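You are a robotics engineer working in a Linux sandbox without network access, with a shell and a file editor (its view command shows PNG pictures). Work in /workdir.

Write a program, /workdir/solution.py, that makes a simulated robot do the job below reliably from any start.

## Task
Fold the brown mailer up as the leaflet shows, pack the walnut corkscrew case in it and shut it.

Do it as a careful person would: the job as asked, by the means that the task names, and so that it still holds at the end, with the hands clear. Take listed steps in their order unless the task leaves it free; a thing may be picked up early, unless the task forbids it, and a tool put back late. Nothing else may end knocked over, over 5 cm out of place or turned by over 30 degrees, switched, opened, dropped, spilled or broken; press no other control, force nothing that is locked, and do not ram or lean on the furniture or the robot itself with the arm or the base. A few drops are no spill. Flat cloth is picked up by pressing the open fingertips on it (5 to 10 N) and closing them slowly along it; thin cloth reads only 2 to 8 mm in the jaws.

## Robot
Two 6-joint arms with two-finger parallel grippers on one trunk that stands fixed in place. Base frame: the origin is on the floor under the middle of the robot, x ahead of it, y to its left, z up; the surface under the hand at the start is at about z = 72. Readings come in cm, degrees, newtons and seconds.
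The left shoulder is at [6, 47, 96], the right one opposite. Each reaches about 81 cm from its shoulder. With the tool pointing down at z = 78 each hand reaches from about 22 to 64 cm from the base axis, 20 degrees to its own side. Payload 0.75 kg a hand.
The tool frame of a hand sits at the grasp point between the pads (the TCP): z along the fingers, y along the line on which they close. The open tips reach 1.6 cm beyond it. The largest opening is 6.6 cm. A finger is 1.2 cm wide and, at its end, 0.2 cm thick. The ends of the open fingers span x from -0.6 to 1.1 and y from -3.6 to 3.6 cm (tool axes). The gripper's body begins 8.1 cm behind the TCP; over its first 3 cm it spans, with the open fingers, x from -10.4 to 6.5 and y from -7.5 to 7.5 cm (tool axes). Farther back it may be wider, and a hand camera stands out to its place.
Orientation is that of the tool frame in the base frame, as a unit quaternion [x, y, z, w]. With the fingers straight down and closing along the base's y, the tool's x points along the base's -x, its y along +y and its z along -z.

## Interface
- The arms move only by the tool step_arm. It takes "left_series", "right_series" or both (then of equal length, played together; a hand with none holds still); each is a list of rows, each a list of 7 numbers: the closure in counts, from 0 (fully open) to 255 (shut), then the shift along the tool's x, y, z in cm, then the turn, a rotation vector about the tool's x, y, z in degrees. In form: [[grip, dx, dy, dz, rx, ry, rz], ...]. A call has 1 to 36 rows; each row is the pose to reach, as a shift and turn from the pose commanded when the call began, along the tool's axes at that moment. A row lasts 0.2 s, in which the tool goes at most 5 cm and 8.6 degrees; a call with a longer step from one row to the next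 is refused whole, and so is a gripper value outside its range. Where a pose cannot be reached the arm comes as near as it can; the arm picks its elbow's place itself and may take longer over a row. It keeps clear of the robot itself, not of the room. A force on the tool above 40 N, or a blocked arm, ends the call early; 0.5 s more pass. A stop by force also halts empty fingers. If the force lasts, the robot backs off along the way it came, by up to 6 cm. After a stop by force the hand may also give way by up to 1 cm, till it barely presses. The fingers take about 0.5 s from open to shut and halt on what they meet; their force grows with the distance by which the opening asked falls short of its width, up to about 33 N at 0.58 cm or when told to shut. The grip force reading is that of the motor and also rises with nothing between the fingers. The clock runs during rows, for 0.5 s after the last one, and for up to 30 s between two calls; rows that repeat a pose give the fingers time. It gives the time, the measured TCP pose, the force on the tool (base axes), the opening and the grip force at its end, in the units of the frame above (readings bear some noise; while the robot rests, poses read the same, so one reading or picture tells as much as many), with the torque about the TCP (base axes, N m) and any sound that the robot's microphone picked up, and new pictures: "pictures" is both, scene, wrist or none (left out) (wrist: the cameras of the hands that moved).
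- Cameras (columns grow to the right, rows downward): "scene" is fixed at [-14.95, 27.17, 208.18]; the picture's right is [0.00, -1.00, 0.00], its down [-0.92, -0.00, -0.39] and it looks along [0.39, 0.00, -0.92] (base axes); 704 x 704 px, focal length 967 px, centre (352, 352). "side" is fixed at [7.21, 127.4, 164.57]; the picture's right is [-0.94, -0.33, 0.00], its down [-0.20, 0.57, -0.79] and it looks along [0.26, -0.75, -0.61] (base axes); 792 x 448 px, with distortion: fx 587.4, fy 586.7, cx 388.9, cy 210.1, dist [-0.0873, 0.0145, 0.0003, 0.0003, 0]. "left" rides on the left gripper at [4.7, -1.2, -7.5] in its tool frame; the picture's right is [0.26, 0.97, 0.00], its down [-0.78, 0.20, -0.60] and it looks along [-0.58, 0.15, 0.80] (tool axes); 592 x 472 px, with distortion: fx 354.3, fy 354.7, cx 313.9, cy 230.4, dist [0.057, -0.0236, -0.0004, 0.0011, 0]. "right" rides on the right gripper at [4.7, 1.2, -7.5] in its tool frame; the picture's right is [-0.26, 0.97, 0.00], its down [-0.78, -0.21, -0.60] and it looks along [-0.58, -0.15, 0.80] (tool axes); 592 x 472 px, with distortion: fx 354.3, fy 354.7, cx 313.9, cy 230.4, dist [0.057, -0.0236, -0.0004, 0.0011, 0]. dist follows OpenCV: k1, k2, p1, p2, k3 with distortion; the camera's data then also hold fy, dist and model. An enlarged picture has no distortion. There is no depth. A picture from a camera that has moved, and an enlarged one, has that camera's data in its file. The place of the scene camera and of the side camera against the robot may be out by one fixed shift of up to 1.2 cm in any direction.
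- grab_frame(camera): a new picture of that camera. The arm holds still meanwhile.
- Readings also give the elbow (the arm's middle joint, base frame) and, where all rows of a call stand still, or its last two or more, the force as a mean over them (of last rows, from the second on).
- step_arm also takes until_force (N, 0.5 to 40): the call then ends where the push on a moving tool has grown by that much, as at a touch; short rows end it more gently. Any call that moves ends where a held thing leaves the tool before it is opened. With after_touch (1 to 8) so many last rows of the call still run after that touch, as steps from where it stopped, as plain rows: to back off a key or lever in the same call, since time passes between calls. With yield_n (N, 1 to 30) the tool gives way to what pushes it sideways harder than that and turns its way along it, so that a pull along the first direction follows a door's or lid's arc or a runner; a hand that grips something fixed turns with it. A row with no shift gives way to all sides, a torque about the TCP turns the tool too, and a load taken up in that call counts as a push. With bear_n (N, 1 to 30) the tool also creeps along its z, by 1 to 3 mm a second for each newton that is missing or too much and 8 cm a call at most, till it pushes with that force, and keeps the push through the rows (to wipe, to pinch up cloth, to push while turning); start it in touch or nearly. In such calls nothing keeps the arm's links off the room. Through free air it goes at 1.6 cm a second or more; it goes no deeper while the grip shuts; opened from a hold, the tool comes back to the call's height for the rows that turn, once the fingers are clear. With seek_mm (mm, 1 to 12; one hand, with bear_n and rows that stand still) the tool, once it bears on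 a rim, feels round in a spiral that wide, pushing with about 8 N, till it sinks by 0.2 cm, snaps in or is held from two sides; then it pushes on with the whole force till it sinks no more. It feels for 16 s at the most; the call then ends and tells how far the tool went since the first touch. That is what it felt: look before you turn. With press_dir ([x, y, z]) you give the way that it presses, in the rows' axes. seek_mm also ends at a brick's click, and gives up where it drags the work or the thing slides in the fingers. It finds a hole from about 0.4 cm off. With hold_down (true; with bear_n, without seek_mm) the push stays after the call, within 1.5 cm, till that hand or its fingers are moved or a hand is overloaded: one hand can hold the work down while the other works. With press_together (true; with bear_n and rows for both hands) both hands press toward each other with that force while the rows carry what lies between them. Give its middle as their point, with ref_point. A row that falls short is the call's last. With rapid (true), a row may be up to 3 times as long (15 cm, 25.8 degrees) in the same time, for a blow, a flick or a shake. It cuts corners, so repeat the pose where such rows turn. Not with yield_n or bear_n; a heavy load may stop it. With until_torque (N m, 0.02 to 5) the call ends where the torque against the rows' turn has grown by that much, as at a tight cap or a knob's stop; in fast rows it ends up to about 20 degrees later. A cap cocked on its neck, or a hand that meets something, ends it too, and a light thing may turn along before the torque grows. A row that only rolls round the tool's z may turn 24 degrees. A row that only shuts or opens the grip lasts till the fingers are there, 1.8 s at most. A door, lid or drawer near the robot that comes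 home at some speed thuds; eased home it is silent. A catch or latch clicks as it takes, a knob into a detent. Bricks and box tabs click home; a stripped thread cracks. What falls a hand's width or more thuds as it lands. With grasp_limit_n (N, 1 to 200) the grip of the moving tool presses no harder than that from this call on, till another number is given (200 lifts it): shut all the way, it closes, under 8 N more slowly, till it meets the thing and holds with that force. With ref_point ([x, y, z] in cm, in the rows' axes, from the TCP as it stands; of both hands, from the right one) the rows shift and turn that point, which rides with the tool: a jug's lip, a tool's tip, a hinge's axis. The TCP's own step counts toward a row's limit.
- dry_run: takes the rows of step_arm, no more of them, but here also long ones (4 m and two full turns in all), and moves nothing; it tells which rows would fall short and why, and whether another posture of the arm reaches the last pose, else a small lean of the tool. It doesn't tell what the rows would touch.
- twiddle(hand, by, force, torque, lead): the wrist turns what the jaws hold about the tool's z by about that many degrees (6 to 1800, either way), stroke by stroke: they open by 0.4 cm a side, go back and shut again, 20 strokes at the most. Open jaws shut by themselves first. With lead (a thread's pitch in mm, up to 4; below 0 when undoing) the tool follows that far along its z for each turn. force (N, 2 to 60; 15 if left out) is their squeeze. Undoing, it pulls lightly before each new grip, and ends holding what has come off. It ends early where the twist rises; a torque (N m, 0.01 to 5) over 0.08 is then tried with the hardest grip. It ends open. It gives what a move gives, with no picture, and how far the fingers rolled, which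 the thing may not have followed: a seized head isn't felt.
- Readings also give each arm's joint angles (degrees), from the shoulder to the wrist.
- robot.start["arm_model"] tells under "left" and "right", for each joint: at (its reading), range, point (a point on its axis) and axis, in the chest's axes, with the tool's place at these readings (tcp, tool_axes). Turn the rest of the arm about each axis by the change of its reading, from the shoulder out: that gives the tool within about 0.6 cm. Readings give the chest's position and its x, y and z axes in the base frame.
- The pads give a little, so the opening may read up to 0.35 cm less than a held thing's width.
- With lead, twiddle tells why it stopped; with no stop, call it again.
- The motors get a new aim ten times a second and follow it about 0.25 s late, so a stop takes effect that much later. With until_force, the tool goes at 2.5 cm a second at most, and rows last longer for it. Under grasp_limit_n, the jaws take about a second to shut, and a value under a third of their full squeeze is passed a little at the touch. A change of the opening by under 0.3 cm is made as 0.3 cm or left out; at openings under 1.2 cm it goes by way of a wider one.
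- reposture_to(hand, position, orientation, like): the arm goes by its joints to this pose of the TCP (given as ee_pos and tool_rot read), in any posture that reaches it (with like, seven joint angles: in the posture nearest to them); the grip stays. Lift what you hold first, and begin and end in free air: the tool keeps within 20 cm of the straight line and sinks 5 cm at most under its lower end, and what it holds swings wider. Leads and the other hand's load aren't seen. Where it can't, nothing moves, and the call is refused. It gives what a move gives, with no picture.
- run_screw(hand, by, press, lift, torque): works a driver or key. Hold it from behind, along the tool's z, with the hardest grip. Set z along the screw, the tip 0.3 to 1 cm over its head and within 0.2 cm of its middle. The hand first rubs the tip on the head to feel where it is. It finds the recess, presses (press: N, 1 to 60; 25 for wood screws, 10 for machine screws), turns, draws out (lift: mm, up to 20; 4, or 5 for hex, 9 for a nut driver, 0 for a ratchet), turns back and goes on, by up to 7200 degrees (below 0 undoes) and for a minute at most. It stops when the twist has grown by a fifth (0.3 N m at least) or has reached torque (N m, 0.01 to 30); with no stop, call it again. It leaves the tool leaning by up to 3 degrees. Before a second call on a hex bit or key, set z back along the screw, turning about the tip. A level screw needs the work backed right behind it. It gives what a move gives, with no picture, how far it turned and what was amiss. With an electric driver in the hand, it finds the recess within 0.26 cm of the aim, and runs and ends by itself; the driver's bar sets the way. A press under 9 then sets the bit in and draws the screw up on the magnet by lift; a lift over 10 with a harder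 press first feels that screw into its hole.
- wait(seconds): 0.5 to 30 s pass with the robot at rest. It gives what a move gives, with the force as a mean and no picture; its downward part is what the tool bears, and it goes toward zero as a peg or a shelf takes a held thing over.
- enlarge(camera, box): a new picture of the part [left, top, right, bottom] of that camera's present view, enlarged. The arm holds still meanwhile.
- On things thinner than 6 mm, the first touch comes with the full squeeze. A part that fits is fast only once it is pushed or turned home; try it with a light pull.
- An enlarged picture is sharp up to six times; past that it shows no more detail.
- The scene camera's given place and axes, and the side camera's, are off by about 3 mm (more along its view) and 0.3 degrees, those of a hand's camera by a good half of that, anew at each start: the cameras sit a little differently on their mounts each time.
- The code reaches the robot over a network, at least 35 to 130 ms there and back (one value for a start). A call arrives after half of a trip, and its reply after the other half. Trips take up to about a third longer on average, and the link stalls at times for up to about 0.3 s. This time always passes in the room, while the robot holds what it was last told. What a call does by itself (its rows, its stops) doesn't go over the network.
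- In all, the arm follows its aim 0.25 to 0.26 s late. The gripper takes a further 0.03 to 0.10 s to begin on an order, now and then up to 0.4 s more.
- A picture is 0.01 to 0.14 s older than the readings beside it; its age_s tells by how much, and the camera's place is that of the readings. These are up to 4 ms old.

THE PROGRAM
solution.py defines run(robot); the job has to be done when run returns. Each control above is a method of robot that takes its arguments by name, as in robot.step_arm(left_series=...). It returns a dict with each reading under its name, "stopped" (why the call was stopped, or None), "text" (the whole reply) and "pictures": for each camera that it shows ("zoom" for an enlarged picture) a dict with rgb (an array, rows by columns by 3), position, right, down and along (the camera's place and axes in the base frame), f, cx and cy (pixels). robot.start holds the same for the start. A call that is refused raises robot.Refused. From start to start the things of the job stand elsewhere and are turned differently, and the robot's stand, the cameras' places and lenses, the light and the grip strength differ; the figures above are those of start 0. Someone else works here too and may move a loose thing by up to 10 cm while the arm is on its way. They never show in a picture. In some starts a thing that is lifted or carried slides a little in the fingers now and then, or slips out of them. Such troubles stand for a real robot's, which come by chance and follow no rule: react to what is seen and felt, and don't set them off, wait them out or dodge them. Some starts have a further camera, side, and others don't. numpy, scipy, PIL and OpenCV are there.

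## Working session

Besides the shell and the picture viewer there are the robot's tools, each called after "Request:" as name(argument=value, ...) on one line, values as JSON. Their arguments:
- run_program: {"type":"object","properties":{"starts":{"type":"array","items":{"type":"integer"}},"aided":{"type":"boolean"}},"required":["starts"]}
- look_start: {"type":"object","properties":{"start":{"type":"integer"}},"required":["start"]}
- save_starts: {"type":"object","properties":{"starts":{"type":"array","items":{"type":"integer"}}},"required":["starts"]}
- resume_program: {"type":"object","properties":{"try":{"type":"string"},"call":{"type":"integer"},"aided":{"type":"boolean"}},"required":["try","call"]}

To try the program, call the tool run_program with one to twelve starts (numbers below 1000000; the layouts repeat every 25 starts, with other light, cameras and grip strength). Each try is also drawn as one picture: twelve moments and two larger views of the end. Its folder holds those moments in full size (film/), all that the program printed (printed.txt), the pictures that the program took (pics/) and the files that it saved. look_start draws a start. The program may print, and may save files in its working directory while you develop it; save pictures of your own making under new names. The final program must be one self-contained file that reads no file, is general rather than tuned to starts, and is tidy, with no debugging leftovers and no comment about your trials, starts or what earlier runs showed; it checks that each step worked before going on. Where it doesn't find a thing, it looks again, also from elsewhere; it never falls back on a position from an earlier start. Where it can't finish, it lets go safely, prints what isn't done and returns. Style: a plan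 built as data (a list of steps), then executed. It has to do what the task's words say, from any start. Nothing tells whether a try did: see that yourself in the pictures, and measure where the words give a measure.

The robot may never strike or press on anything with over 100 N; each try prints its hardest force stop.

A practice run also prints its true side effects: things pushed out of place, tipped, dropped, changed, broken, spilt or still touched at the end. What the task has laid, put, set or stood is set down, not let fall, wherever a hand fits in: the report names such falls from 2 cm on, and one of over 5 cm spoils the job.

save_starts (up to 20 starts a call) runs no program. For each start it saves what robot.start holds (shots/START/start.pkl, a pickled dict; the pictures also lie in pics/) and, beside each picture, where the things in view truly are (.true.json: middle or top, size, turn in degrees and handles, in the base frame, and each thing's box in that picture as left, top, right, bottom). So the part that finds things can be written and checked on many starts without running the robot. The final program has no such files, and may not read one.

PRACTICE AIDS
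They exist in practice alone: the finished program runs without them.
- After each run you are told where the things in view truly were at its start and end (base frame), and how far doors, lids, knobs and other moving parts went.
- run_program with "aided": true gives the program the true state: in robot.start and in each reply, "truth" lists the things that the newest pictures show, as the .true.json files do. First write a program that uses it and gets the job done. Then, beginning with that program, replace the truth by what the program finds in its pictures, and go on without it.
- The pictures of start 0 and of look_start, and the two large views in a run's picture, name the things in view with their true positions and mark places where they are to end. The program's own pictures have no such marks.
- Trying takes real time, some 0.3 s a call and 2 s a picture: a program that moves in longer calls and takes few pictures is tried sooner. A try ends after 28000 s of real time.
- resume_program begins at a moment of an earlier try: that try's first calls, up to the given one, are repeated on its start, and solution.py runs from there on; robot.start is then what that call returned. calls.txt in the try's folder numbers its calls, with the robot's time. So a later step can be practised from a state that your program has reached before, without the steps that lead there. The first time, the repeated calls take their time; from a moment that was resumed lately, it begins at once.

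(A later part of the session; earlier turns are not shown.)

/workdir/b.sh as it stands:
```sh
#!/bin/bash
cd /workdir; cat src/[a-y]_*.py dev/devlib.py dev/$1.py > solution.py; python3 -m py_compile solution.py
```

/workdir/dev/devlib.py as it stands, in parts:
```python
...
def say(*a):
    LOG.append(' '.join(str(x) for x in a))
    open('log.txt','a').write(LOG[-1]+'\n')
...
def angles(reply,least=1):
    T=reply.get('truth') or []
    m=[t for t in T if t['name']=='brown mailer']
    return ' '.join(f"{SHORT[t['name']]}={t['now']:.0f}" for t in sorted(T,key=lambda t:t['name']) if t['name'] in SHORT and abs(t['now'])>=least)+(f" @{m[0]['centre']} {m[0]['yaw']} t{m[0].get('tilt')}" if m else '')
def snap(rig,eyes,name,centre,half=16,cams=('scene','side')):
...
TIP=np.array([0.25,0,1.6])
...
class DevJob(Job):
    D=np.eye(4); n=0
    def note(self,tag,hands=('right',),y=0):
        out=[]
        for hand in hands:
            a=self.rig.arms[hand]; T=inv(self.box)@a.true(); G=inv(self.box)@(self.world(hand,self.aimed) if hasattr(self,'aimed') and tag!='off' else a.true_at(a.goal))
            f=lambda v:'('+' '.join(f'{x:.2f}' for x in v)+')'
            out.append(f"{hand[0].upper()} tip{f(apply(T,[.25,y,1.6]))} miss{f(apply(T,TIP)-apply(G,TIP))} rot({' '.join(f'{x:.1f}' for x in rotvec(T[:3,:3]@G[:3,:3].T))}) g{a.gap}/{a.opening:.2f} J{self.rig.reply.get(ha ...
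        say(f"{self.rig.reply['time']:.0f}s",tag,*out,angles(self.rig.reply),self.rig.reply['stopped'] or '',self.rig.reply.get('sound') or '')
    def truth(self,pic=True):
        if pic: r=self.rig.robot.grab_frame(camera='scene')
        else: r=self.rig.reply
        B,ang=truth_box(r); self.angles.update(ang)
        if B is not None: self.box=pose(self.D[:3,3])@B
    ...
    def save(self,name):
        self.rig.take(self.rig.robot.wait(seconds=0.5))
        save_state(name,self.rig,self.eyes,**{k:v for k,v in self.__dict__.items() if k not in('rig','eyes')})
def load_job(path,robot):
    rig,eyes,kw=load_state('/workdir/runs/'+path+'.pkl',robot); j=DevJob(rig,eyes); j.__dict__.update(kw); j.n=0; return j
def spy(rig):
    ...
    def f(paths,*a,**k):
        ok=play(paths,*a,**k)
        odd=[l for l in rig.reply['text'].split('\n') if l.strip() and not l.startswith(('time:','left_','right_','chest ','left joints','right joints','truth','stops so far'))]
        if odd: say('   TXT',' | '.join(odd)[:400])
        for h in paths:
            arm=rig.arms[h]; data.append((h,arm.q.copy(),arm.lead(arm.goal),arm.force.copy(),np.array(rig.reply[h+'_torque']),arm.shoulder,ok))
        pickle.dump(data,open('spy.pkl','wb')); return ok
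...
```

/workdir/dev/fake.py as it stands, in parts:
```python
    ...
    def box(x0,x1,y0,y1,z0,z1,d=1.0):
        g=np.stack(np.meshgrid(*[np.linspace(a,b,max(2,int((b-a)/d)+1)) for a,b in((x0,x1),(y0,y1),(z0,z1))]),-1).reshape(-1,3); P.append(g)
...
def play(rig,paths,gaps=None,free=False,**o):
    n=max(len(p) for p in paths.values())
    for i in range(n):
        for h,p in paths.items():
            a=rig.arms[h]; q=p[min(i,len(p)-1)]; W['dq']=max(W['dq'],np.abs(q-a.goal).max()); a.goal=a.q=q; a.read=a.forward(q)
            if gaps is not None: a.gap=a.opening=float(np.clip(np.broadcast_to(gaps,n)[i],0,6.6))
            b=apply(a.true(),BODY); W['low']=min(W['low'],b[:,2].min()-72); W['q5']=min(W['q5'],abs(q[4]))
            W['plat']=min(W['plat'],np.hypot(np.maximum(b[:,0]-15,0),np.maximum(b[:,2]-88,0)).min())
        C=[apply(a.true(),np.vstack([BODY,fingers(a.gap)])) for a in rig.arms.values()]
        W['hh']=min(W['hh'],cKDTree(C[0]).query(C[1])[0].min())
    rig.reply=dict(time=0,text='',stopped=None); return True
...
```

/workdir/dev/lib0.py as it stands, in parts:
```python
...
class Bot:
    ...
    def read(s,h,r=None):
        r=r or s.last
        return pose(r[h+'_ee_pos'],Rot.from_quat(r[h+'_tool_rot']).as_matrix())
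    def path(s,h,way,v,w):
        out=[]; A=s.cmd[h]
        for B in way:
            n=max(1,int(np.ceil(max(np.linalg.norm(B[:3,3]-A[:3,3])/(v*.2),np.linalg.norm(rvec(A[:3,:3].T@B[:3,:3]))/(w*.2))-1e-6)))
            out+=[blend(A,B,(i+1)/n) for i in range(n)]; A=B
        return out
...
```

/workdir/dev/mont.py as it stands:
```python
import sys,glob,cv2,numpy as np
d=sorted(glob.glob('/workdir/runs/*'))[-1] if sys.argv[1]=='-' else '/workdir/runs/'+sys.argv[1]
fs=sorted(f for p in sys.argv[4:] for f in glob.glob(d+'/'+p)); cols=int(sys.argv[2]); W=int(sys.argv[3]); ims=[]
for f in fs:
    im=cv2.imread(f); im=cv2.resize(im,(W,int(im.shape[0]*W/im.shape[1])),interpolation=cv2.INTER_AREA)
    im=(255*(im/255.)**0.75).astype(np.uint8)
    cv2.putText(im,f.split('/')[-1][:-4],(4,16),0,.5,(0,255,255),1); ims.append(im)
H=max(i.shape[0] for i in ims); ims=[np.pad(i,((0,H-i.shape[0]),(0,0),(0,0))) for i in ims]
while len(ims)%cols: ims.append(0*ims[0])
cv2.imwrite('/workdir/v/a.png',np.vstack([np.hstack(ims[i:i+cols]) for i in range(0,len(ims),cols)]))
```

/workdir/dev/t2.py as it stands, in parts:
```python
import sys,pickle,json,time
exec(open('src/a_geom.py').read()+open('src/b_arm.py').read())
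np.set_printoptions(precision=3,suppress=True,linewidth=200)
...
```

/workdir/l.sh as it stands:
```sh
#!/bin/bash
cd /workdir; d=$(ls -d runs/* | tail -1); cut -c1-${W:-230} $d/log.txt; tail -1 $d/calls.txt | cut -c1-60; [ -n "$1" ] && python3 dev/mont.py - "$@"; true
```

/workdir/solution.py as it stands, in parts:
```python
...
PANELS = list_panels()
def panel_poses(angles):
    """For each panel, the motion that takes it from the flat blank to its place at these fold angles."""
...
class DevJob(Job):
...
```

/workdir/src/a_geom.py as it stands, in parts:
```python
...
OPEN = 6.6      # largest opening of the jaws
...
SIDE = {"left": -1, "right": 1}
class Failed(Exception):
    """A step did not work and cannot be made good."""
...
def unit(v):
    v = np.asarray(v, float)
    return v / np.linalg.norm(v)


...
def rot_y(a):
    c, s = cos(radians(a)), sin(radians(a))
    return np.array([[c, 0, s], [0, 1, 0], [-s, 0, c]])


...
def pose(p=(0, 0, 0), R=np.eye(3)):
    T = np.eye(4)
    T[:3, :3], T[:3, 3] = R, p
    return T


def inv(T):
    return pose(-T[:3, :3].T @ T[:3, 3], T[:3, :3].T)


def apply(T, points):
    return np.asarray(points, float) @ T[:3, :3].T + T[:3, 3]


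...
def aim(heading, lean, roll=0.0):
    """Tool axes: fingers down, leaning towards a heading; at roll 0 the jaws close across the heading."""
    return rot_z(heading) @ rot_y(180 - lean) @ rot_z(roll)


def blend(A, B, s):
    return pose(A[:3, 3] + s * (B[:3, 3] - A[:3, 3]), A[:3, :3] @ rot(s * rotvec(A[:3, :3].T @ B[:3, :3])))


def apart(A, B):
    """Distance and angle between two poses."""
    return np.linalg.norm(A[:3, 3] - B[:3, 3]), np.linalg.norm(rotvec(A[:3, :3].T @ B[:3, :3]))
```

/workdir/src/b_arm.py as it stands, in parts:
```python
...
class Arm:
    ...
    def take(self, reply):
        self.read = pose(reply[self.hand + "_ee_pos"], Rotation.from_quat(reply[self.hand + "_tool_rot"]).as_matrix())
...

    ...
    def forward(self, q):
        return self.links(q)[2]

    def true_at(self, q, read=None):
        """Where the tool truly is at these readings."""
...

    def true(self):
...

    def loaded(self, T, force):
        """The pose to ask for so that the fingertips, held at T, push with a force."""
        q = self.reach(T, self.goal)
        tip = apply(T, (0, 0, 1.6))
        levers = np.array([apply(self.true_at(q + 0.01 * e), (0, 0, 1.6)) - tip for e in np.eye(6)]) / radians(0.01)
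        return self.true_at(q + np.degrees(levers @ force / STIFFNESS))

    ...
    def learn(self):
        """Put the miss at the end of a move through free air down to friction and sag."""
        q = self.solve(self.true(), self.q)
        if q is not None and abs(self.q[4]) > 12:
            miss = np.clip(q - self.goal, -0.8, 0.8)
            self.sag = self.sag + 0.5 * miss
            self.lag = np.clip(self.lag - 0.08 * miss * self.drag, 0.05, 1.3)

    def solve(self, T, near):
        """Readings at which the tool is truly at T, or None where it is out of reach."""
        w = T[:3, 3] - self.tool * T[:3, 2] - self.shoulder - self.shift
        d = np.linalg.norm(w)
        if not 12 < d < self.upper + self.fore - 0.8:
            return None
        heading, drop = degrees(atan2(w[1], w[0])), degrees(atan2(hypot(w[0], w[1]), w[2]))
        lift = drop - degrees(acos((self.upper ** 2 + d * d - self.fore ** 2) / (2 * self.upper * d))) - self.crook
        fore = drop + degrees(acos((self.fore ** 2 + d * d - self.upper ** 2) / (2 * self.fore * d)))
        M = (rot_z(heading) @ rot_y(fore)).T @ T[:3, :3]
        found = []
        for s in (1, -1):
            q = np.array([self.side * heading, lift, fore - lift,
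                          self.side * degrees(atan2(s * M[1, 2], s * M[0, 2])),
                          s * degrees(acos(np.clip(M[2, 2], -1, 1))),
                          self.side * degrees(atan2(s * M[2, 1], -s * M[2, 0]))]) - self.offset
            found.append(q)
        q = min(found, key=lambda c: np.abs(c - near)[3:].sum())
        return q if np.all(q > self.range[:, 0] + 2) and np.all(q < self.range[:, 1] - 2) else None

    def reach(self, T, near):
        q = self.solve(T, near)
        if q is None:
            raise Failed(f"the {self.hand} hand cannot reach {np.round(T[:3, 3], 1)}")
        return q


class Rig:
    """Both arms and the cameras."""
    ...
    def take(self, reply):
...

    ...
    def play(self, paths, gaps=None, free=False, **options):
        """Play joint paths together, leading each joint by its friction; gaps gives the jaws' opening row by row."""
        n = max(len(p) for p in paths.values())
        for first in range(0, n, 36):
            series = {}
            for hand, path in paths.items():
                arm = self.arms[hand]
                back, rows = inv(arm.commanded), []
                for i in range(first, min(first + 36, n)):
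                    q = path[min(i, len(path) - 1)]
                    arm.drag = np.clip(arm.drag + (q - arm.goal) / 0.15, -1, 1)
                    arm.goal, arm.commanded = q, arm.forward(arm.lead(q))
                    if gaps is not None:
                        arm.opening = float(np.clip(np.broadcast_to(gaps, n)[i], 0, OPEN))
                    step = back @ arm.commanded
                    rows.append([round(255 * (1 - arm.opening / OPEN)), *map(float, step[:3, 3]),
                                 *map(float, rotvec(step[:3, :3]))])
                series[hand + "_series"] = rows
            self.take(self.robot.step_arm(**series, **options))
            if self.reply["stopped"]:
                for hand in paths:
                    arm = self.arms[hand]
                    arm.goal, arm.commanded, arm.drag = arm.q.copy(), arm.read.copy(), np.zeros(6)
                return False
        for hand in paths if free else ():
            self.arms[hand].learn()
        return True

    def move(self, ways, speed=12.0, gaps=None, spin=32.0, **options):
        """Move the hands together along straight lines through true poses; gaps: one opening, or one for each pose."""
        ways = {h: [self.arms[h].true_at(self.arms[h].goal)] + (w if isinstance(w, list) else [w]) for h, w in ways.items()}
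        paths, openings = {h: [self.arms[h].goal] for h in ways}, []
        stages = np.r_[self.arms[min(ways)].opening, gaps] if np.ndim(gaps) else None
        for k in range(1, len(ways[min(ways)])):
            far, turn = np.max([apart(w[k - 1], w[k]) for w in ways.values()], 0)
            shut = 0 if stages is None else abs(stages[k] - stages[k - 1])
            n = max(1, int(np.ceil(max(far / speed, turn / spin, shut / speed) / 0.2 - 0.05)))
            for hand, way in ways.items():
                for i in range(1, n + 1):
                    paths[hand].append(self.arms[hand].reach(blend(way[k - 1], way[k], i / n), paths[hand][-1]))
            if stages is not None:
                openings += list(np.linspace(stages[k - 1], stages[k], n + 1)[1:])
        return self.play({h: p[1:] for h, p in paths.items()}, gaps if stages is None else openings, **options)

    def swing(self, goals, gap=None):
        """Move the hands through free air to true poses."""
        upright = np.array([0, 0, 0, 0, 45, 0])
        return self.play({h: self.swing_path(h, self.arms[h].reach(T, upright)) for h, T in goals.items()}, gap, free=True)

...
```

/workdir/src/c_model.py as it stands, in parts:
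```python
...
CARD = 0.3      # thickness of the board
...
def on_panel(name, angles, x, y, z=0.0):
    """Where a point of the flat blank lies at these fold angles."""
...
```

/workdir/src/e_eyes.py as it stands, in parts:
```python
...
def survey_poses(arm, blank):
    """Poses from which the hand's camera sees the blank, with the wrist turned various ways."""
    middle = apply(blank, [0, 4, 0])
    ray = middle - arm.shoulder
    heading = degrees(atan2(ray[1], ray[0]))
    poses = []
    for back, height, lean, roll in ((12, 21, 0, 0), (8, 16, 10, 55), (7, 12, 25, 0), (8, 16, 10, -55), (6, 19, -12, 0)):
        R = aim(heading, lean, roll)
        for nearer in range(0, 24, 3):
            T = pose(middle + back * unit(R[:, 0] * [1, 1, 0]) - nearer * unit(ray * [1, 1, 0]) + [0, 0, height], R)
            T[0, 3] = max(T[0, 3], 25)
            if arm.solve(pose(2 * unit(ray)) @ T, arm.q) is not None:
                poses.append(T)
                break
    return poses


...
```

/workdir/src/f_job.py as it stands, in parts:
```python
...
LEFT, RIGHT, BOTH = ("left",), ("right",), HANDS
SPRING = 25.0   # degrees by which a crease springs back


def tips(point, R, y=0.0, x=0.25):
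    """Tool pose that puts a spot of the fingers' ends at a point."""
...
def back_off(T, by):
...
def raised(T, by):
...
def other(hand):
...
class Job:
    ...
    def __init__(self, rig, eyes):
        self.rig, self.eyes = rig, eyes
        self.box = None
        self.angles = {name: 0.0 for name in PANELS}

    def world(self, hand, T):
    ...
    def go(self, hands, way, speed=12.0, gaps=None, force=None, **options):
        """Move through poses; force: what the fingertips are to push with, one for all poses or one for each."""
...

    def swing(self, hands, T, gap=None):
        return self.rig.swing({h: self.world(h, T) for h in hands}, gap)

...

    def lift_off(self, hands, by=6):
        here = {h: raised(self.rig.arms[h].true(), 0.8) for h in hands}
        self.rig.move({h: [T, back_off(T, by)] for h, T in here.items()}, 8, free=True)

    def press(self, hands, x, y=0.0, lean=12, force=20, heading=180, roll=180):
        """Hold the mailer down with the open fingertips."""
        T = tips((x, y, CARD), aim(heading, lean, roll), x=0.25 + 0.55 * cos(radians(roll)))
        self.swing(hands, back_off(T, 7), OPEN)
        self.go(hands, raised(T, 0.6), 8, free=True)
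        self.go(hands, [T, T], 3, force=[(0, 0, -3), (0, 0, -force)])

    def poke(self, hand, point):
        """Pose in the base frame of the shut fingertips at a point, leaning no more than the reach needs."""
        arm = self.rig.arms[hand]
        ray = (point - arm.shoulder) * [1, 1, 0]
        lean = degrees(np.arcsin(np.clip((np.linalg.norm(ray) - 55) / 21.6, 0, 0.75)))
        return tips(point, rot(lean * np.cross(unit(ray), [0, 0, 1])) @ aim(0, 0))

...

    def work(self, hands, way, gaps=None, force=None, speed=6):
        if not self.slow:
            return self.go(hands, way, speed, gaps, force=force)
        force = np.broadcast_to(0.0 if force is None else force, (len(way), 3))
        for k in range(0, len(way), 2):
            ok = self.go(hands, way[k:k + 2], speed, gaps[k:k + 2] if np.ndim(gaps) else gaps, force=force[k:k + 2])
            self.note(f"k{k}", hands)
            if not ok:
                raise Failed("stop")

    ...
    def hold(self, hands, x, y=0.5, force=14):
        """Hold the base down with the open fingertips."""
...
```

```bash
cd /workdir && cp src/f_job.py dev/f_job_ratchet.py && python3 - <<'EOF'
s=open('src/f_job.py').read()
head=s[:s.index("    def work(self")]
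head=head.replace("SPRING = 25.0   # degrees by which a crease springs back\n","DEEPEST = 130   # degrees to which a crease can be folded\nSET = 75        # degrees at which it rests after it has been held there\n")
head=head.replace("        self.box = None\n","        self.box = None\n        self.holder = None\n")
a=head.index("    def press(self"); b=head.index("    def poke(self")
head=head[:a]+head[b:]
a=head.index("    def lift_off(self"); b=head.index("    def poke(self")
head=head[:a]+'''    def lift_off(self, hands, by=6):
        here = {h: raised(self.rig.arms[h].true(), 0.8) for h in hands}
        self.rig.move({h: [T, back_off(T, by)] for h, T in here.items()}, 10, free=True)

    def dwell(self, seconds):
        self.rig.take(self.rig.robot.wait(seconds=seconds))

'''+head[b:]
body='''    def hold(self, hand, T, gap=OPEN, force=14):
        """Hold the mailer down with the fingertips."""
        self.swing((hand,), back_off(T, 9), gap)
        self.go((hand,), back_off(T, 0.7), 9, free=True)
        self.go((hand,), [T, T], 3, force=[(0, 0, -3), (0, 0, -force)])
        self.holder = (hand, self.world(hand, T), force)
        self.note("held", (hand,))

    def let_go(self, by=9):
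        hand, self.holder = self.holder[0], None
        self.lift_off((hand,), by)

    def stroke(self, hand, way, speed=6.0):
        """Work through stations of pose, opening and push, while the holding hand takes the reaction."""
        if self.slow and len(way) > self.slow:
            for k in range(0, len(way), self.slow):
                self.stroke(hand, way[k:k + self.slow], speed)
                self.note(f"k{k}", (hand,))
            return
        pushes = [self.box[:3, :3] @ (np.array(F) * [SIDE[hand], 1, 1]) for _, _, F in way]
        ways = {hand: [self.rig.arms[hand].loaded(self.world(hand, T), F) for (T, _, _), F in zip(way, pushes)]}
        gaps = {hand: [gap for _, gap, _ in way]}
        self.aimed = way[-1][0]
        if self.holder:
            helper, T, force = self.holder
            ways[helper] = [self.rig.arms[helper].loaded(T, F * [-0.8, -0.8, 0] - [0, 0, force]) for F in pushes]
        if not self.rig.move(ways, speed, gaps):
            self.note("stop", (hand,))
            raise Failed(self.rig.reply["stopped"])

    def catch(self, hand, station, above=7):
        """Set a fingertip on the table by a flap's edge and press it against the edge."""
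        T, gap, push = station
        outside = pose(-0.45 * unit(push * np.array([1, 1, 0]))) @ T
        self.swing((hand,), raised(outside, above), gap)
        self.go((hand,), raised(outside, 0.5), 9, free=True)
        self.go((hand,), outside, 3, force=(0, 0, -4))
        self.stroke(hand, [(T, gap, 0.5 * push - [0, 0, 3]), (T, gap, push - [0, 0, 2]), (T, gap, push - [0, 0, 1])], 3)
        self.note("caught", (hand,))

    def raise_front(self, hand):
        def station(a, load=1.0):
            R = rot_y(np.interp(a, [10, 80], [0, 30])) @ aim(90, np.interp(a, [80, 130], [5.5, 12]), 90)
            gap = np.interp(a, [50, 100], [OPEN, 3])
            if a < 82:
                point = on_panel("front", {"front": a}, 5.5, -9.95) - (0, 0, np.interp(a, [45, 82], [0, 1]))
            else:
                point = on_panel("front", {"front": a}, 5.5, -8.95)
            push = [0, np.interp(a, [40, 90, 130], [8, 6.5, 4.5]), np.interp(a, [0, 15, 55, 90, 130], [0, 4.5, 0, -1, -5])]
            return tips(point, R, -gap / 2), gap, load * np.array(push)

        self.hold(other(hand), tips((-2, 5, CARD), aim(180, 30, 180), x=-0.3))
        self.catch(hand, station(0))
        self.stroke(hand, [station(a) for a in np.linspace(0, DEEPEST, 19)[1:]], 4)
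        self.note("over", (hand,))
        self.dwell(10)
        self.note("dwelt", (hand,))
        self.stroke(hand, [station(a, s) for a, s in ((120, 0.3), (105, 0.2), (90, 0.1), (75, 0), (60, 0))], 8)
        self.lift_off((hand,), 9)
        self.note("off", (hand,))

    def lift_lid(self, hand, to=78):
        """Catch the far edge of a wing with one fingertip and carry it up round the back crease."""
        def station(a, load=1.0):
            R = aim(np.interp(a, [25, to], [-110, -95]), 5.5, 90)
            edge = on_panel("lid", {"back": a, "lid": 0.85 * min(a, 16)}, 9.2, 18.78)
            push = np.interp(a, [20, to], [5.5, 2.5]) * np.array([-0.42, -0.91, 0])
            return tips(edge - (0, 0, np.interp(a, [35, to], [0, 1.5])), R, -OPEN / 2), OPEN, load * push

        self.hold(other(hand), tips((1.5, 1.0, CARD), aim(90, 18, 180), x=-0.3))
        self.catch(hand, station(0))
        self.stroke(hand, [station(a) for a in np.r_[np.linspace(0, 24, 7)[1:], np.linspace(24, to, 9)[1:]]], 7)
        self.note("up", (hand,))
        self.dwell(4)
        self.stroke(hand, [station(a, 0) for a in (to - 15, to - 30, to - 45, to - 56)], 10)
        self.lift_off((hand,), 7)
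        self.note("off", (hand,))

    def raise_back(self, hand):
        def station(a, load=1.0):
            R = rot_y(np.interp(a, [30, 70], [22, 10])) @ aim(-90, 3, 90)
            folds = {"back": a, "lid": load * np.interp(a, [35, 70], [0, 14]), "tuck": load * np.interp(a, [35, 70], [0, 4])}
            gap = np.interp(a, [70, 110], [OPEN, 4])
            if a < 70:
                point = on_panel("tuck", folds, 3.5, 24.15) - (0, 0, 2)
            else:
                point = on_panel("tuck", folds, 3.5, 22.15)
            return tips(point, R, -gap / 2), gap, load * 1.8 * np.array([0, -sin(radians(a)), cos(radians(a))])

        self.hold(other(hand), tips((11.5, -1.5, CARD), aim(180, 45, 0), x=0.8), 6.0, 15)
        T, gap, _ = station(24, 0)
        self.swing((hand,), raised(T, 10), gap)
        self.go((hand,), T, 10, free=True)
        self.stroke(hand, [station(a) for a in np.linspace(32, DEEPEST, 15)], 10)
        self.note("over", (hand,))
        self.dwell(10)
        self.note("dwelt", (hand,))
        self.stroke(hand, [station(a, 0) for a in (130, 118, 105, 92, 80, 70)], 12)
        self.lift_off((hand,), 6)
        self.note("off", (hand,))

    def fold_ear(self, hand, wall):
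        side = 1 if wall == "back" else -1
        name, R = f"right {wall} ear", aim(180, 50, 0)

        def station(b, load=1.0):
            folds = {wall: np.interp(b, [0, 20, 70, 130], [SET, 86, 80, 72]), name: b}
            gap = np.interp(b, [0, 50], [OPEN, 2.2])
            point = on_panel(name, folds, 12.2, side * 7.0)
            push = 2.0 * load * np.array([-sin(radians(b)), -side * cos(radians(b)), 0])
            return tips(point, R, -side * gap / 2), gap, push

        T = pose((0, side * 1.2, 0)) @ station(0)[0]
        self.swing((hand,), back_off(T, 7), OPEN)
        self.go((hand,), T, 9, free=True)
        self.stroke(hand, [station(b) for b in np.linspace(0, DEEPEST, 12)], 5)
        self.note("over", (hand,))
        self.dwell(7)
        T, gap, _ = station(85)
        self.stroke(hand, [station(b, 0) for b in (120, 100, 85)] + [(back_off(raised(T, 1), 7), gap, (0, 0, 0))], 9)
        self.note("off", (hand,))

    def note(self, tag, hands, y=0):
        pass


'''
open('src/f_job.py','w').write(head+body)
s=open('src/b_arm.py').read()
s=s.replace('''                    if gaps is not None:
                        arm.opening = float(np.clip(np.broadcast_to(gaps, n)[i], 0, OPEN))
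''','''                    if gaps.get(hand) is not None:
                        arm.opening = float(np.clip(np.broadcast_to(gaps[hand], n)[i], 0, OPEN))
''').replace('''        n = max(len(p) for p in paths.values())
        for first''','''        n = max(len(p) for p in paths.values())
        gaps = gaps if isinstance(gaps, dict) else dict.fromkeys(paths, gaps)
        for first''')
a=s.index("    def move(self"); b=s.index("    def swing(self")
s=s[:a]+'''    def move(self, ways, speed=12.0, gaps=None, spin=32.0, **options):
        """Move the hands together along straight lines through true poses; gaps: one opening, or one for each pose."""
        ways = {h: [self.arms[h].true_at(self.arms[h].goal)] + (w if isinstance(w, list) else [w]) for h, w in ways.items()}
        gaps = gaps if isinstance(gaps, dict) else dict.fromkeys(ways, gaps)
        stages = {h: np.r_[self.arms[h].opening, g] for h, g in gaps.items() if np.ndim(g)}
        paths, openings = {h: [self.arms[h].goal] for h in ways}, {h: [] for h in stages}
        for k in range(1, len(ways[min(ways)])):
            far, turn = np.max([apart(w[k - 1], w[k]) for w in ways.values()], 0)
            shut = max([abs(s[k] - s[k - 1]) for s in stages.values()], default=0)
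            n = max(1, int(np.ceil(max(far / speed, turn / spin, shut / speed) / 0.2 - 0.05)))
            for hand, way in ways.items():
                for i in range(1, n + 1):
                    paths[hand].append(self.arms[hand].reach(blend(way[k - 1], way[k], i / n), paths[hand][-1]))
            for hand, s in stages.items():
                openings[hand] += list(np.linspace(s[k - 1], s[k], n + 1)[1:])
        return self.play({h: p[1:] for h, p in paths.items()}, {**gaps, **openings}, **options)

'''+s[b:]
open('src/b_arm.py','w').write(s)
s=open('dev/fake.py').read()
s=s.replace("    n=max(len(p) for p in paths.values())\n","    n=max(len(p) for p in paths.values()); gaps=gaps if isinstance(gaps,dict) else dict.fromkeys(paths,gaps)\n").replace("if gaps is not None: a.gap=a.opening=float(np.clip(np.broadcast_to(gaps,n)[i],0,6.6))","if gaps.get(h) is not None: a.gap=a.opening=float(np.clip(np.broadcast_to(gaps[h],n)[i],0,6.6))")
open('dev/fake.py','w').write(s)
s=open('dev/devlib.py').read()
a=s.index("    def note(self"); b=s.index("    def truth(self")
s=s[:a]+'''    def note(self,tag,hands=('right',),y=0):
        out=[]; f=lambda v:'('+' '.join(f'{x:.1f}' for x in v)+')'
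        for hand in hands:
            a=self.rig.arms[hand]; T=inv(self.box)@a.true(); G=inv(self.box)@(self.world(hand,self.aimed) if hasattr(self,'aimed') and tag!='off' else a.true_at(a.goal))
            if tag!='off': out.append(f"{hand[0].upper()} miss{f(apply(T,TIP)-apply(G,TIP))} g{a.gap:.1f} F{np.linalg.norm(a.force):.0f}")
        H=getattr(self,'holder',None)
        if H and H[0] not in hands:
            a=self.rig.arms[H[0]]; out.append(f"H{f(self.box[:3,:3].T@(apply(a.true(),TIP)-apply(H[1],TIP)))} F{np.linalg.norm(a.force):.0f}")
        say(f"{self.rig.reply['time']:.0f}s",tag,*out,angles(self.rig.reply,2),(self.rig.reply['stopped'] or '')[:90],self.rig.reply.get('sound') or '')
'''+s[b:]
s=s.replace('''(f" @{m[0]['centre']} {m[0]['yaw']} t{m[0].get('tilt')}" if m else '')''','''(f" @{m[0]['centre'][0]},{m[0]['centre'][1]} {m[0]['yaw']:.0f} t{m[0].get('tilt')}" if m else '')''')
s=s.replace("j.n=0; return j","j.n=0; j.slow=0; return j")
open('dev/devlib.py','w').write(s)
EOF
cat > dev/e12.py <<'EOF'


def run(robot):
    j=load_job('023_start2/s2',robot); rig=j.rig; spy(rig); j.truth()
    j.slow=3
    j.raise_front('left'); j.swing(LEFT,pose((12,10,15),aim(-110,0,90))); j.let_go(); j.truth(); j.save('s3')
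    j.slow=0
    j.lift_lid('left'); j.let_go(); j.truth(); j.save('s4')
    j.slow=5
    j.raise_back('left'); j.swing(LEFT,pose((20,0,24),aim(180,20,0))); j.let_go(); j.truth(); j.save('s5')
EOF
./b.sh e12 && python3 dev/fake.py
```

```text
held r[ 51  60  63  31  41 118] {'hh': 29.3, 'low': 1.7, 'plat': 16.7, 'q5': 39.6, 'dq': 6.0}
caught l[ 60  37 102 -13  40 154] {'hh': 0.3, 'low': 1.3, 'plat': 3.6, 'q5': 40.2, 'dq': 8.9}
over l[ 49  29 121  94   8  46] {'hh': 0.1, 'low': 1.3, 'plat': 6.2, 'q5': 8.1, 'dq': 20.8}
dwelt l[ 49  29 121  94   8  46] {'hh': 99.0, 'low': 99.0, 'plat': 99.0, 'q5': 99.0, 'dq': 0.0}
off l[ 52   9 122  14  31 127] {'hh': 3.5, 'low': 1.6, 'plat': 5.6, 'q5': 10.1, 'dq': 35.7}
held r[  64   58   64  -16   53 -108] {'hh': 1.2, 'low': 2.5, 'plat': 3.8, 'q5': 33.0, 'dq': 6.8}
caught l[ 38  62  50   6  74 -40] {'hh': 3.6, 'low': 4.9, 'plat': 5.0, 'q5': 52.4, 'dq': 7.9}
up l[ 46  31  85   4  70 -46] {'hh': 2.1, 'low': 4.9, 'plat': 5.4, 'q5': 52.4, 'dq': 3.6}
off l[ 37  48  49   3  89 -38] {'hh': 2.8, 'low': 4.9, 'plat': 4.9, 'q5': 53.0, 'dq': 4.2}
held r[ 41  42 113 -83 -32  39] {'hh': 6.0, 'low': 0.6, 'plat': 3.5, 'q5': 1.0, 'dq': 6.4}
over l[ 62  22 103   8  50 -39] {'hh': 9.1, 'low': 0.6, 'plat': 5.0, 'q5': 31.9, 'dq': 5.4}
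dwelt l[ 62  22 103   8  50 -39] {'hh': 99.0, 'low': 99.0, 'plat': 99.0, 'q5': 99.0, 'dq': 0.0}
off l[ 42  33  61   7  84 -53] {'hh': 9.7, 'low': 0.6, 'plat': 6.6, 'q5': 32.1, 'dq': 3.6}
```

```bash
cd /workdir && python3 - <<'EOF'
s=open('src/b_arm.py').read()
a=s.index("        found = []\n"); b=s.index("        return q if np.all(q > self.range")
s=s[:a]+'''        q = np.array([self.side * heading, lift, fore - lift, self.side * degrees(atan2(M[1, 2], M[0, 2])),
                      degrees(acos(np.clip(M[2, 2], -1, 1))), self.side * degrees(atan2(M[2, 1], -M[2, 0]))]) - self.offset
'''+s[b:]
s=s.replace("def solve(self, T, near):","def solve(self, T):").replace("def reach(self, T, near):\n        q = self.solve(T, near)","def reach(self, T):\n        q = self.solve(T)")
s=s.replace("self.reach(T, self.goal)","self.reach(T)").replace("self.solve(self.true(), self.q)","self.solve(self.true())").replace(", i / n), paths[hand][-1]))",", i / n)))")
s=s.replace("        upright = np.array([0, 0, 0, 0, 45, 0])\n","").replace("reach(T, upright)","reach(T)")
open('src/b_arm.py','w').write(s)
s=open('src/e_eyes.py').read().replace("@ T, arm.q)","@ T)"); open('src/e_eyes.py','w').write(s)
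EOF
cat > dev/fake.py <<'EOF'
"""offline kinematic run of solution.py from a saved state; hh/low/plat: commanded poses; HH/card/fing: intended poses"""
import sys,pickle,numpy as np,os
sys.path.insert(0,'/workdir'); os.chdir('/tmp')
import solution as S
from solution import *
from scipy.spatial import cKDTree
def cloud():
    P=[]
    def box(x0,x1,y0,y1,z0,z1,d=0.8):
        g=np.stack(np.meshgrid(*[np.linspace(a,b,max(2,int((b-a)/d)+1)) for a,b in((x0,x1),(y0,y1),(z0,z1))]),-1).reshape(-1,3); P.append(g)
    box(-3,3.5,-7.5,7.5,-11,-8.1); box(-4,4,-4,4,-20,-11,1.6); box(-11.5,-3,-2.8,2.8,-14,-8.5,1.2); box(3,6.5,-3,3,-10,-6.5)
    return np.vstack(P)
BODY=cloud()
def fingers(gap,start=0):
    return np.array([(.25+sx*min(.55+.26*d,2.5),sy*(gap/2+t*min(.2+.36*d,2.8)),1.6-d) for d in np.arange(start,9.7,.4) for sx in(-1,0,1) for sy in(-1,1) for t in(0,1)])
GRID={}
for n,(_,_,_,o) in PANELS.items():
    o=np.array(o,np.float32); g=np.stack(np.meshgrid(np.arange(o[:,0].min(),o[:,0].max(),.4),np.arange(o[:,1].min(),o[:,1].max(),.4)),-1).reshape(-1,2)
    g=[p for p in g if cv2.pointPolygonTest(o,tuple(map(float,p)),False)>=0]+[a+(b-a)*s for a,b in zip(o,np.roll(o,-1,0)) for s in np.linspace(0,1,25)]
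    GRID[n]=np.c_[np.array(g),np.full(len(g),.15)]
class Fake:
    start={}; Refused=Exception
    def __getattr__(s,n): return lambda **k: dict(time=0,text='',stopped=None,pictures={},truth=[])
W0=dict(hh=99,low=99,plat=99,q5=99,dq=0,HH=99,card=99,fing=99,Hcard=99); W=dict(W0); WHO={}
def least(k,v,who=None):
    if v<W[k]: W[k]=v; WHO[k]=who
def play(rig,paths,gaps=None,free=False,**o):
    n=max(len(p) for p in paths.values()); gaps=gaps if isinstance(gaps,dict) else dict.fromkeys(paths,gaps)
    for i in range(n):
        for h,p in paths.items():
            a=rig.arms[h]; q=p[min(i,len(p)-1)]; W['dq']=max(W['dq'],np.abs(q-a.goal).max()); a.goal=a.q=q; a.read=a.forward(q)
            if gaps.get(h) is not None: a.gap=a.opening=float(np.clip(np.broadcast_to(gaps[h],n)[i],0,6.6))
            b=apply(a.true(),BODY); least('low',b[:,2].min()-72); least('q5',abs(q[4]))
            least('plat',np.hypot(np.maximum(b[:,0]-15,0),np.maximum(b[:,2]-88,0)).min())
            if free and J and not (J[0].holder and J[0].holder[0]==h):
                card(J[0],a.true(),a.gap,J[0].angles,'card','fing',None,1.2)
        C=[apply(a.true(),np.vstack([BODY,fingers(a.gap)])) for a in rig.arms.values()]
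        least('hh',cKDTree(C[0]).query(C[1])[0].min(),'free' if free else None)
    rig.reply=dict(time=0,text='',stopped=None); return True
def card(j,T,gap,folds,kb,kf,skip,start):
    PP=panel_poses(folds); M=inv(j.box)@T; tb=cKDTree(apply(M,BODY)); tf=cKDTree(apply(M,fingers(gap,start)))
    for n,g in GRID.items():
        P=apply(PP[n],g)
        if P[:,2].max()<.6: continue
        least(kb,tb.query(P)[0].min(),n)
        if n!=skip: least(kf,tf.query(P)[0].min(),n)
J=[]; LAST=[None,{}]; FOLDS={}; KEEP=[]
_on=S.on_panel; _tips=S.tips; _stroke=S.Job.stroke; _init=S.Job.__init__
def on_panel_(n,a,*r,**k): LAST[:]=n,dict(a); return _on(n,a,*r,**k)
def tips_(*a,**k): T=_tips(*a,**k); FOLDS[id(T)]=tuple(LAST); KEEP.append(T); return T
def mir(n,h): return n if h=='right' or n is None else n.replace('right','@').replace('left','right').replace('@','left')
def stroke(j,hand,way,*a,**k):
    j.slow=0
    for T,gap,_ in way:
        if id(T) not in FOLDS: continue
        n,f=FOLDS[id(T)]; folds={**j.angles,**{mir(k,hand):v for k,v in f.items()}}; A=j.world(hand,T)
        card(j,A,gap,folds,'card','fing',mir(n,hand),0)
        if j.holder:
            g=j.rig.arms[j.holder[0]].gap; card(j,j.holder[1],g,folds,'Hcard','Hcard',None,1.2)
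            least('HH',cKDTree(apply(A,np.vstack([BODY,fingers(gap)]))).query(apply(j.holder[1],np.vstack([BODY,fingers(g)])))[0].min())
    return _stroke(j,hand,way,*a,**k)
def init(j,*a): _init(j,*a); J[:]=[j]
S.on_panel=on_panel_; S.tips=tips_; S.Job.stroke=stroke; S.Job.__init__=init
S.Rig.play=play; S.Rig.take=lambda s,r:r
def note(self,tag,hands=('right',),*a,**k):
    if W==W0: return
    print(f'{tag:7s}',*[h[0]+str(np.round(self.rig.arms[h].goal).astype(int)).replace('  ',' ') for h in hands],*[f"{k}={v:.1f}"+(f"({WHO[k]})" if WHO.get(k) and v<2.5 else '') for k,v in W.items() if v!=W0[k] and (v<6 or k=='q5' and v<25) != (k=='dq') and (k!='dq' or v>12)]); W.update(W0); WHO.clear()
S.DevJob.note=note; S.DevJob.snap=S.DevJob.save=S.DevJob.truth=lambda *a,**k:None; S.spy=lambda r:None; S.say=lambda *a:None; S.wsnap=lambda *a,**k:None
try: S.run(Fake())
except Failed as e: print('FAILED',e); import traceback; traceback.print_exc(limit=-4)
EOF
python3 - <<'EOF'
s=open('/workdir/src/f_job.py').read()
s=s.replace('''(60, 0))], 8)
''','''(60, 0))], 8)
        self.angles["front"] = SET
''').replace('''to - 56)], 10)
''','''to - 56)], 10)
        self.angles["back"] = 38
''').replace('''80, 70)], 12)
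''','''80, 70)], 12)
        self.angles["back"] = SET
''').replace('''(0, 0, 0))], 9)
''','''(0, 0, 0))], 9)
        self.angles[f"{hand} {wall} ear"] = SET
''')
open('/workdir/src/f_job.py','w').write(s)
EOF
./b.sh e12 && python3 dev/fake.py
```

```text
held    r[ 51 60 63 31 41 118] low=1.7
caught  l[ 60 37 102 -13 40 154] hh=0.1 low=1.3 plat=3.6 HH=1.8
over    l[ 49 29 121 94  8 46] hh=0.1 low=1.3 q5=8.1 dq=20.8 HH=1.6 fing=1.1(left front ear) Hcard=1.7(front)
off     l[ 52  9 122 14 31 127] hh=3.5 low=1.6 plat=5.6 q5=10.1 dq=35.7 HH=3.0 fing=1.1(left front ear) Hcard=2.1(front)
held    r[ 64  58  64 -16  53 -108] hh=1.0(free) low=2.5 plat=3.8 card=3.5 fing=3.3
caught  l[ 38 62 50  6 74 -40] hh=3.6 low=4.9 plat=5.0 HH=5.8 Hcard=3.6
up      l[ 46 31 85  4 70 -46] hh=2.1 low=4.9 plat=5.4 HH=1.6 card=3.0 fing=0.1(left wing) Hcard=1.0(lid)
off     l[ 37 48 49  3 89 -38] hh=2.8 low=4.9 plat=4.9 HH=2.3 card=3.5 fing=0.1(left wing) Hcard=3.6
held    r[ 41  42 113  97  31 -141] low=0.6 plat=3.4 card=2.8 fing=0.3(right front ear)
over    l[ 62 22 103  8 50 -39] low=0.6 plat=5.0 card=2.4(tuck) fing=0.1(lid) Hcard=0.1(right front ear)
off     l[ 42 33 61  7 84 -53] low=0.6 card=5.9 fing=1.1(tuck) Hcard=0.1(right front ear)
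```

```bash
cd /workdir && python3 - <<'EOF'
s=open('/workdir/src/f_job.py').read()
s=s.replace("rot_y(np.interp(a, [10, 80], [0, 30]))","rot_y(np.interp(a, [10, 60], [11, 17]))").replace("5.5, -9.95)","6.5, -9.95)").replace("5.5, -8.95)","6.5, -8.95)")
s=s.replace("push = [0, np.interp(a, [40, 90, 130], [8, 6.5, 4.5])","push = [-1.8, np.interp(a, [40, 90, 130], [8, 6.5, 4.5])")
s=s.replace("return tips(point, R, -gap / 2), gap, load * np.array(push)","return tips(point, R, -gap / 2, 0.0), gap, load * np.array(push)")
s=s.replace("tips((-2, 5, CARD), aim(180, 30, 180), x=-0.3)","tips((0.5, 2.5, CARD), aim(180, 28, 180), x=-0.3)")
s=s.replace("tips((11.5, -1.5, CARD), aim(180, 45, 0), x=0.8), 6.0, 15","tips((15.5, 0, CARD), aim(180, 18, 180), x=-0.3)")
s=s.replace("tips((1.5, 1.0, CARD), aim(90, 18, 180), x=-0.3)","tips((2.5, 0.5, CARD), aim(90, 18, 180), x=-0.3)")
open('/workdir/src/f_job.py','w').write(s)
EOF
sed -i 's/pose((12,10,15),aim(-110,0,90))/pose((12,14,12),aim(-110,0,90))/' dev/e12.py; ./b.sh e12 && python3 dev/fake.py
```

```text
held    r[ 52 54 75 32 36 116] low=2.4
caught  l[ 57 32 113 -2 23 144] hh=0.8 low=2.1 plat=3.4 q5=22.7 HH=3.4
over    l[ 53 29 114 -5 18 143] hh=1.0 low=2.1 plat=5.7 q5=18.2 HH=2.3 fing=1.0(left front ear) Hcard=0.1(front)
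off     l[ 54 10 119  6 37 134] hh=4.0 low=2.3 plat=5.7 q5=19.7 HH=2.5 fing=1.0(left front ear) Hcard=0.1(front)
held    r[ 64  56  68 -16  51 -107] hh=4.4 low=3.2 plat=3.4 card=2.0(front) fing=2.0(front)
caught  l[ 38 62 50  6 74 -40] hh=4.3 low=5.0 plat=4.6 Hcard=3.4
up      l[ 46 31 85  4 70 -46] hh=2.9 low=5.0 plat=5.0 HH=2.6 card=3.0 fing=0.1(left wing) Hcard=1.5(lid)
off     l[ 37 48 49  3 89 -38] hh=3.5 low=4.9 plat=4.4 HH=3.3 card=3.5 fing=0.1(left wing) Hcard=3.4
held    r[ 44 38 105 29 29 108] low=5.5 plat=3.0 card=2.8 fing=2.1(front)
over    l[ 62 22 103  8 50 -39] low=5.5 plat=5.0 card=2.4(tuck) fing=0.1(lid) Hcard=0.1(right wing)
off     l[ 42 33 61  7 84 -53] low=5.5 card=5.9 fing=1.1(tuck) Hcard=0.2(right wing)
```

```bash
cd /workdir && python3 - <<'EOF'
s=open('/workdir/src/f_job.py').read()
s=s.replace("tips((0.5, 2.5, CARD), aim(180, 28, 180), x=-0.3)","tips((1.2, 3.6, CARD), aim(180, 28, 180), x=-0.3)")
s=s.replace("tips((15.5, 0, CARD), aim(180, 18, 180), x=-0.3)","tips((16, 0, CARD), aim(180, 25, 180), x=-0.3)")
open('/workdir/src/f_job.py','w').write(s)
EOF
./b.sh e12 && python3 dev/fake.py
```

```text
held    r[ 51 55 74 32 37 115] low=2.4
caught  l[ 57 32 113 -2 23 144] hh=1.5 low=2.1 plat=3.4 q5=22.7 HH=4.2
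over    l[ 53 29 114 -5 18 143] hh=1.7 low=2.1 plat=5.7 q5=18.2 HH=3.1 fing=1.0(left front ear) Hcard=0.5(front)
off     l[ 54 10 119  6 37 134] hh=4.7 low=2.3 plat=5.7 q5=19.7 HH=3.3 fing=1.0(left front ear) Hcard=0.9(front)
held    r[ 64  56  68 -16  51 -107] hh=4.3 low=3.2 plat=3.4 card=2.7 fing=3.1
caught  l[ 38 62 50  6 74 -40] hh=4.3 low=5.0 plat=4.6 Hcard=3.4
up      l[ 46 31 85  4 70 -46] hh=2.9 low=5.0 plat=5.0 HH=2.6 card=3.0 fing=0.1(left wing) Hcard=1.5(lid)
off     l[ 37 48 49  3 89 -38] hh=3.5 low=4.9 plat=4.4 HH=3.3 card=3.5 fing=0.1(left wing) Hcard=3.4
held    r[ 41 37 109 48 26 86] low=3.8 plat=3.0 card=2.8 fing=2.1(front)
over    l[ 62 22 103  8 50 -39] low=3.9 plat=5.0 card=2.4(tuck) fing=0.1(lid) Hcard=1.6(right wing)
off     l[ 42 33 61  7 84 -53] low=3.8 card=5.9 fing=1.1(tuck) Hcard=1.6(right wing)
```

Request:
resume_program(try="023_start2", call=49, aided=true)

```text
start 2: the program ran to its end; ended at 204 s after 54 calls; force stops 0; side effects: none; picture: runs/028_start2/film.png
truly, at the start (base frame, cm): brown mailer middle [29.2, 1.5, 72.1], turned -78.0 degrees; walnut corkscrew case middle [58.2, -10.7, 73.4], turned 57.0 degrees; brown mailer inside top [29.6, 1.6, 72.3], turned -78.0 degrees; brown mailer right inner wall middle [32.7, -14.8, 72.1], turned to 0.0 degrees (shut 90.0, open 0.0); brown mailer right wall top middle [32.1, -12.2, 72.1], turned to 0.0 degrees (shut 90.0, open 0.0); brown mailer left lid wing middle [42.0, 13.9, 72.1], turned to 0.0 degrees (shut 90.0, open 0.0); brown mailer left back ear middle [34.2, 13.5, 72.1], turned to 0.0 degrees (shut 90.0, open 0.0); brown mailer right outer wall middle [31.6, -9.5, 72.1], turned to -0.0 degrees (shut 90.0, open 0.0); brown mailer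 right back ear middle [38.7, -7.4, 72.1], turned to 0.0 degrees (shut 90.0, open 0.0); brown mailer lid middle [43.8, 4.6, 72.1], turned to -0.0 degrees (shut 90.0, open 0.0); brown mailer back wall middle [36.6, 3.1, 72.1], turned to -0.0 degrees (shut 90.0, open 0.0); brown mailer tuck flap middle [50.7, 6.1, 72.1], turned to 0.0 degrees (shut 90.0, open 0.0); brown mailer left outer wall middle [26.9, 12.5, 72.1], turned to -0.0 degrees (shut 90.0, open 0.0); brown mailer right front ear middle [24.2, -10.5, 72.1], turned to -0.0 degrees (shut 90.0, open 0.0); brown mailer right lid wing middle [45.9, -4.5, 72.1], turned to 0.0 degrees (shut 90.0, open 0.0); brown mailer left wall top middle [26.3, 15.2, 72.1], turned to -0.0 degrees (shut 90.0, open 0.0)
truly, at the end (base frame, cm): brown mailer middle [34.2, 4.1, 72.2], turned -85.0 degrees; walnut corkscrew case middle [58.2, -10.7, 73.4], turned 57.0 degrees; brown mailer inside top [34.6, 4.1, 72.3], turned -85.0 degrees; brown mailer right inner wall middle [35.5, -12.5, 72.2], turned to 0.2 degrees (shut 90.0, open 0.0); brown mailer right wall top middle [35.3, -9.9, 72.2], turned to -0.2 degrees (shut 90.0, open 0.0); brown mailer right outer wall middle [35.1, -7.2, 72.2], turned to -0.0 degrees (shut 90.0, open 0.0); brown mailer right back ear middle [42.5, -6.0, 72.3], turned to 0.3 degrees (shut 90.0, open 0.0); brown mailer right front ear middle [27.7, -7.2, 72.2], turned to 0.0 degrees (shut 90.0, open 0.0); brown mailer right lid wing middle [50.0, -4.1, 72.6], turned to 0.2 degrees (shut 90.0, open 0.0); brown mailer left inner wall middle [32.8, 20.6, 72.2], turned to -0.0 degrees (shut 90.0, open 0.0); brown mailer back wall middle [41.7, 4.7, 72.3], turned to 2.9 degrees (shut 90.0, open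 0.0); brown mailer front wall middle [26.7, 3.4, 72.2], turned to 0.1 degrees (shut 90.0, open 0.0); brown mailer left wall top middle [33.1, 18.0, 72.2], turned to 0.5 degrees (shut 90.0, open 0.0); brown mailer left outer wall middle [33.3, 15.3, 72.2], turned to 0.0 degrees (shut 90.0, open 0.0); brown mailer left front ear middle [25.9, 14.1, 72.2], turned to 0.2 degrees (shut 90.0, open 0.0); brown mailer left back ear middle [40.7, 15.3, 72.3], turned to 0.4 degrees (shut 90.0, open 0.0)
truly, parts that move: brown mailer right inner wall turns from 90 (shut) to 0 (open) degrees: 0 at the start, 0 to 0.3 on the way, 0.2 at the end; brown mailer right wall top turns from 90 (shut) to 0 (open) degrees: 0 at the start, -0.2 to 0.6 on the way, -0.2 at the end; brown mailer left lid wing turns from 90 (shut) to 0 (open) degrees: 0 at the start, -0.1 to 0.6 on the way, 0.6 at the end; brown mailer left back ear turns from 90 (shut) to 0 (open) degrees: 0 at the start, 0 to 0.4 on the way, 0.4 at the end; brown mailer right outer wall turns from 90 (shut) to 0 (open) degrees: -0 at the start, -0.1 to 0.2 on the way, -0 at the end; brown mailer right back ear turns from 90 (shut) to 0 (open) degrees: 0 at the start, 0 to 0.3 on the way, 0.3 at the end; brown mailer lid turns from 90 (shut) to 0 (open) degrees: -0 at the start, -0.6 to 0.1 on the way, -0.6 at the end; brown mailer back wall turns from 90 (shut) to 0 (open) degrees: -0 at the start, -0 to 2.9 on the way, 2.9 at the end
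```

```bash
cd /workdir && ./l.sh
```

```text
84s held R miss(0.2 0.1 -0.2) g6.6 F20  @34.6,4.5 -87 t0  
93s caught L miss(0.2 -0.0 0.1) g6.6 F13 H(0.5 -0.2 -0.1) F17  @34.5,4.3 -86 t0  
95s k0 L miss(0.2 2.4 0.8) g6.6 F13 H(0.5 -0.3 -0.1) F19  @34.5,4.3 -86 t0  
96s k3 L miss(0.1 2.3 0.7) g6.6 F13 H(0.5 -0.3 -0.1) F21  @34.5,4.3 -86 t0  
97s k6 L miss(0.0 2.0 0.5) g5.5 F9 H(0.5 -0.3 -0.1) F19  @34.5,4.3 -86 t0  
99s k9 L miss(-0.0 1.7 0.5) g4.0 F9 H(0.5 -0.3 -0.1) F20  @34.5,4.3 -86 t0  
100s k12 L miss(-0.2 1.2 0.2) g3.0 F6 H(0.5 -0.3 -0.1) F20  @34.5,4.3 -86 t0  
101s k15 L miss(-0.3 0.9 -0.0) g3.0 F9 H(0.5 -0.3 -0.1) F20  @34.5,4.3 -86 t0  
101s over L miss(-0.3 0.9 -0.0) g3.0 F9 H(0.5 -0.3 -0.1) F20  @34.5,4.3 -86 t0  
112s dwelt L miss(-0.2 0.9 -0.1) g3.0 F5 H(0.5 -0.3 -0.1) F19  @34.5,4.3 -86 t0  
113s k0 L miss(-0.0 0.3 -0.0) g3.8 F12 H(0.4 -0.3 -0.1) F17  @34.5,4.3 -86 t0  
114s k3 L miss(-0.1 0.1 -0.2) g5.9 F13 H(0.4 -0.3 -0.1) F16  @34.5,4.4 -86 t0  
116s off H(0.4 -0.3 -0.1) F17  @34.5,4.4 -86 t0  
saved s3 t 124.5
137s held R miss(-0.0 -0.2 -0.1) g6.6 F16  @34.5,4.4 -86 t0  
144s caught L miss(-0.1 -0.2 0.1) g6.6 F17 H(-0.1 0.0 -0.0) F9  @34.4,4.3 -86 t0  
148s up L miss(0.5 -0.9 -0.2) g6.6 F17 H(-0.0 -0.1 -0.1) F11 B=3 @34.3,4.2 -85 t0  
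157s off H(-0.0 -0.1 -0.1) F17 B=3 @34.3,4.1 -85 t0  
saved s4 t 160.5
173s held R miss(0.2 -0.0 -0.2) g6.6 F16 B=3 @34.2,4.1 -85 t0  
179s k0 L miss(0.4 -0.6 -0.0) g6.6 F19 H(0.2 -0.0 -0.2) F18 B=3 @34.2,4.1 -85 t0  
181s k5 L miss(0.2 -0.7 -0.2) g5.0 F17 H(0.2 -0.0 -0.2) F18 B=3 @34.2,4.1 -85 t0  
183s k10 L miss(-0.1 -0.3 -0.2) g4.1 F5 H(0.2 -0.0 -0.2) F14 B=3 @34.2,4.1 -85 t0  
183s over L miss(-0.1 -0.3 -0.2) g4.1 F5 H(0.2 -0.0 -0.2) F14 B=3 @34.2,4.1 -85 t0  
193s dwelt L miss(-0.2 -0.4 -0.4) g4.1 F3 H(0.2 -0.0 -0.2) F14 B=3 @34.2,4.1 -85 t0  
196s k0 L miss(-0.2 -0.1 -0.1) g5.9 F15 H(0.2 -0.0 -0.2) F16 B=3 @34.2,4.1 -85 t0  
197s k5 L miss(-0.2 -0.1 -0.2) g6.6 F15 H(0.2 -0.0 -0.2) F16 B=3 @34.2,4.1 -85 t0  
198s off H(0.2 -0.0 -0.2) F16 B=3 @34.2,4.1 -85 t0  
saved s5 t 203.7
103 203.7 s wait
```

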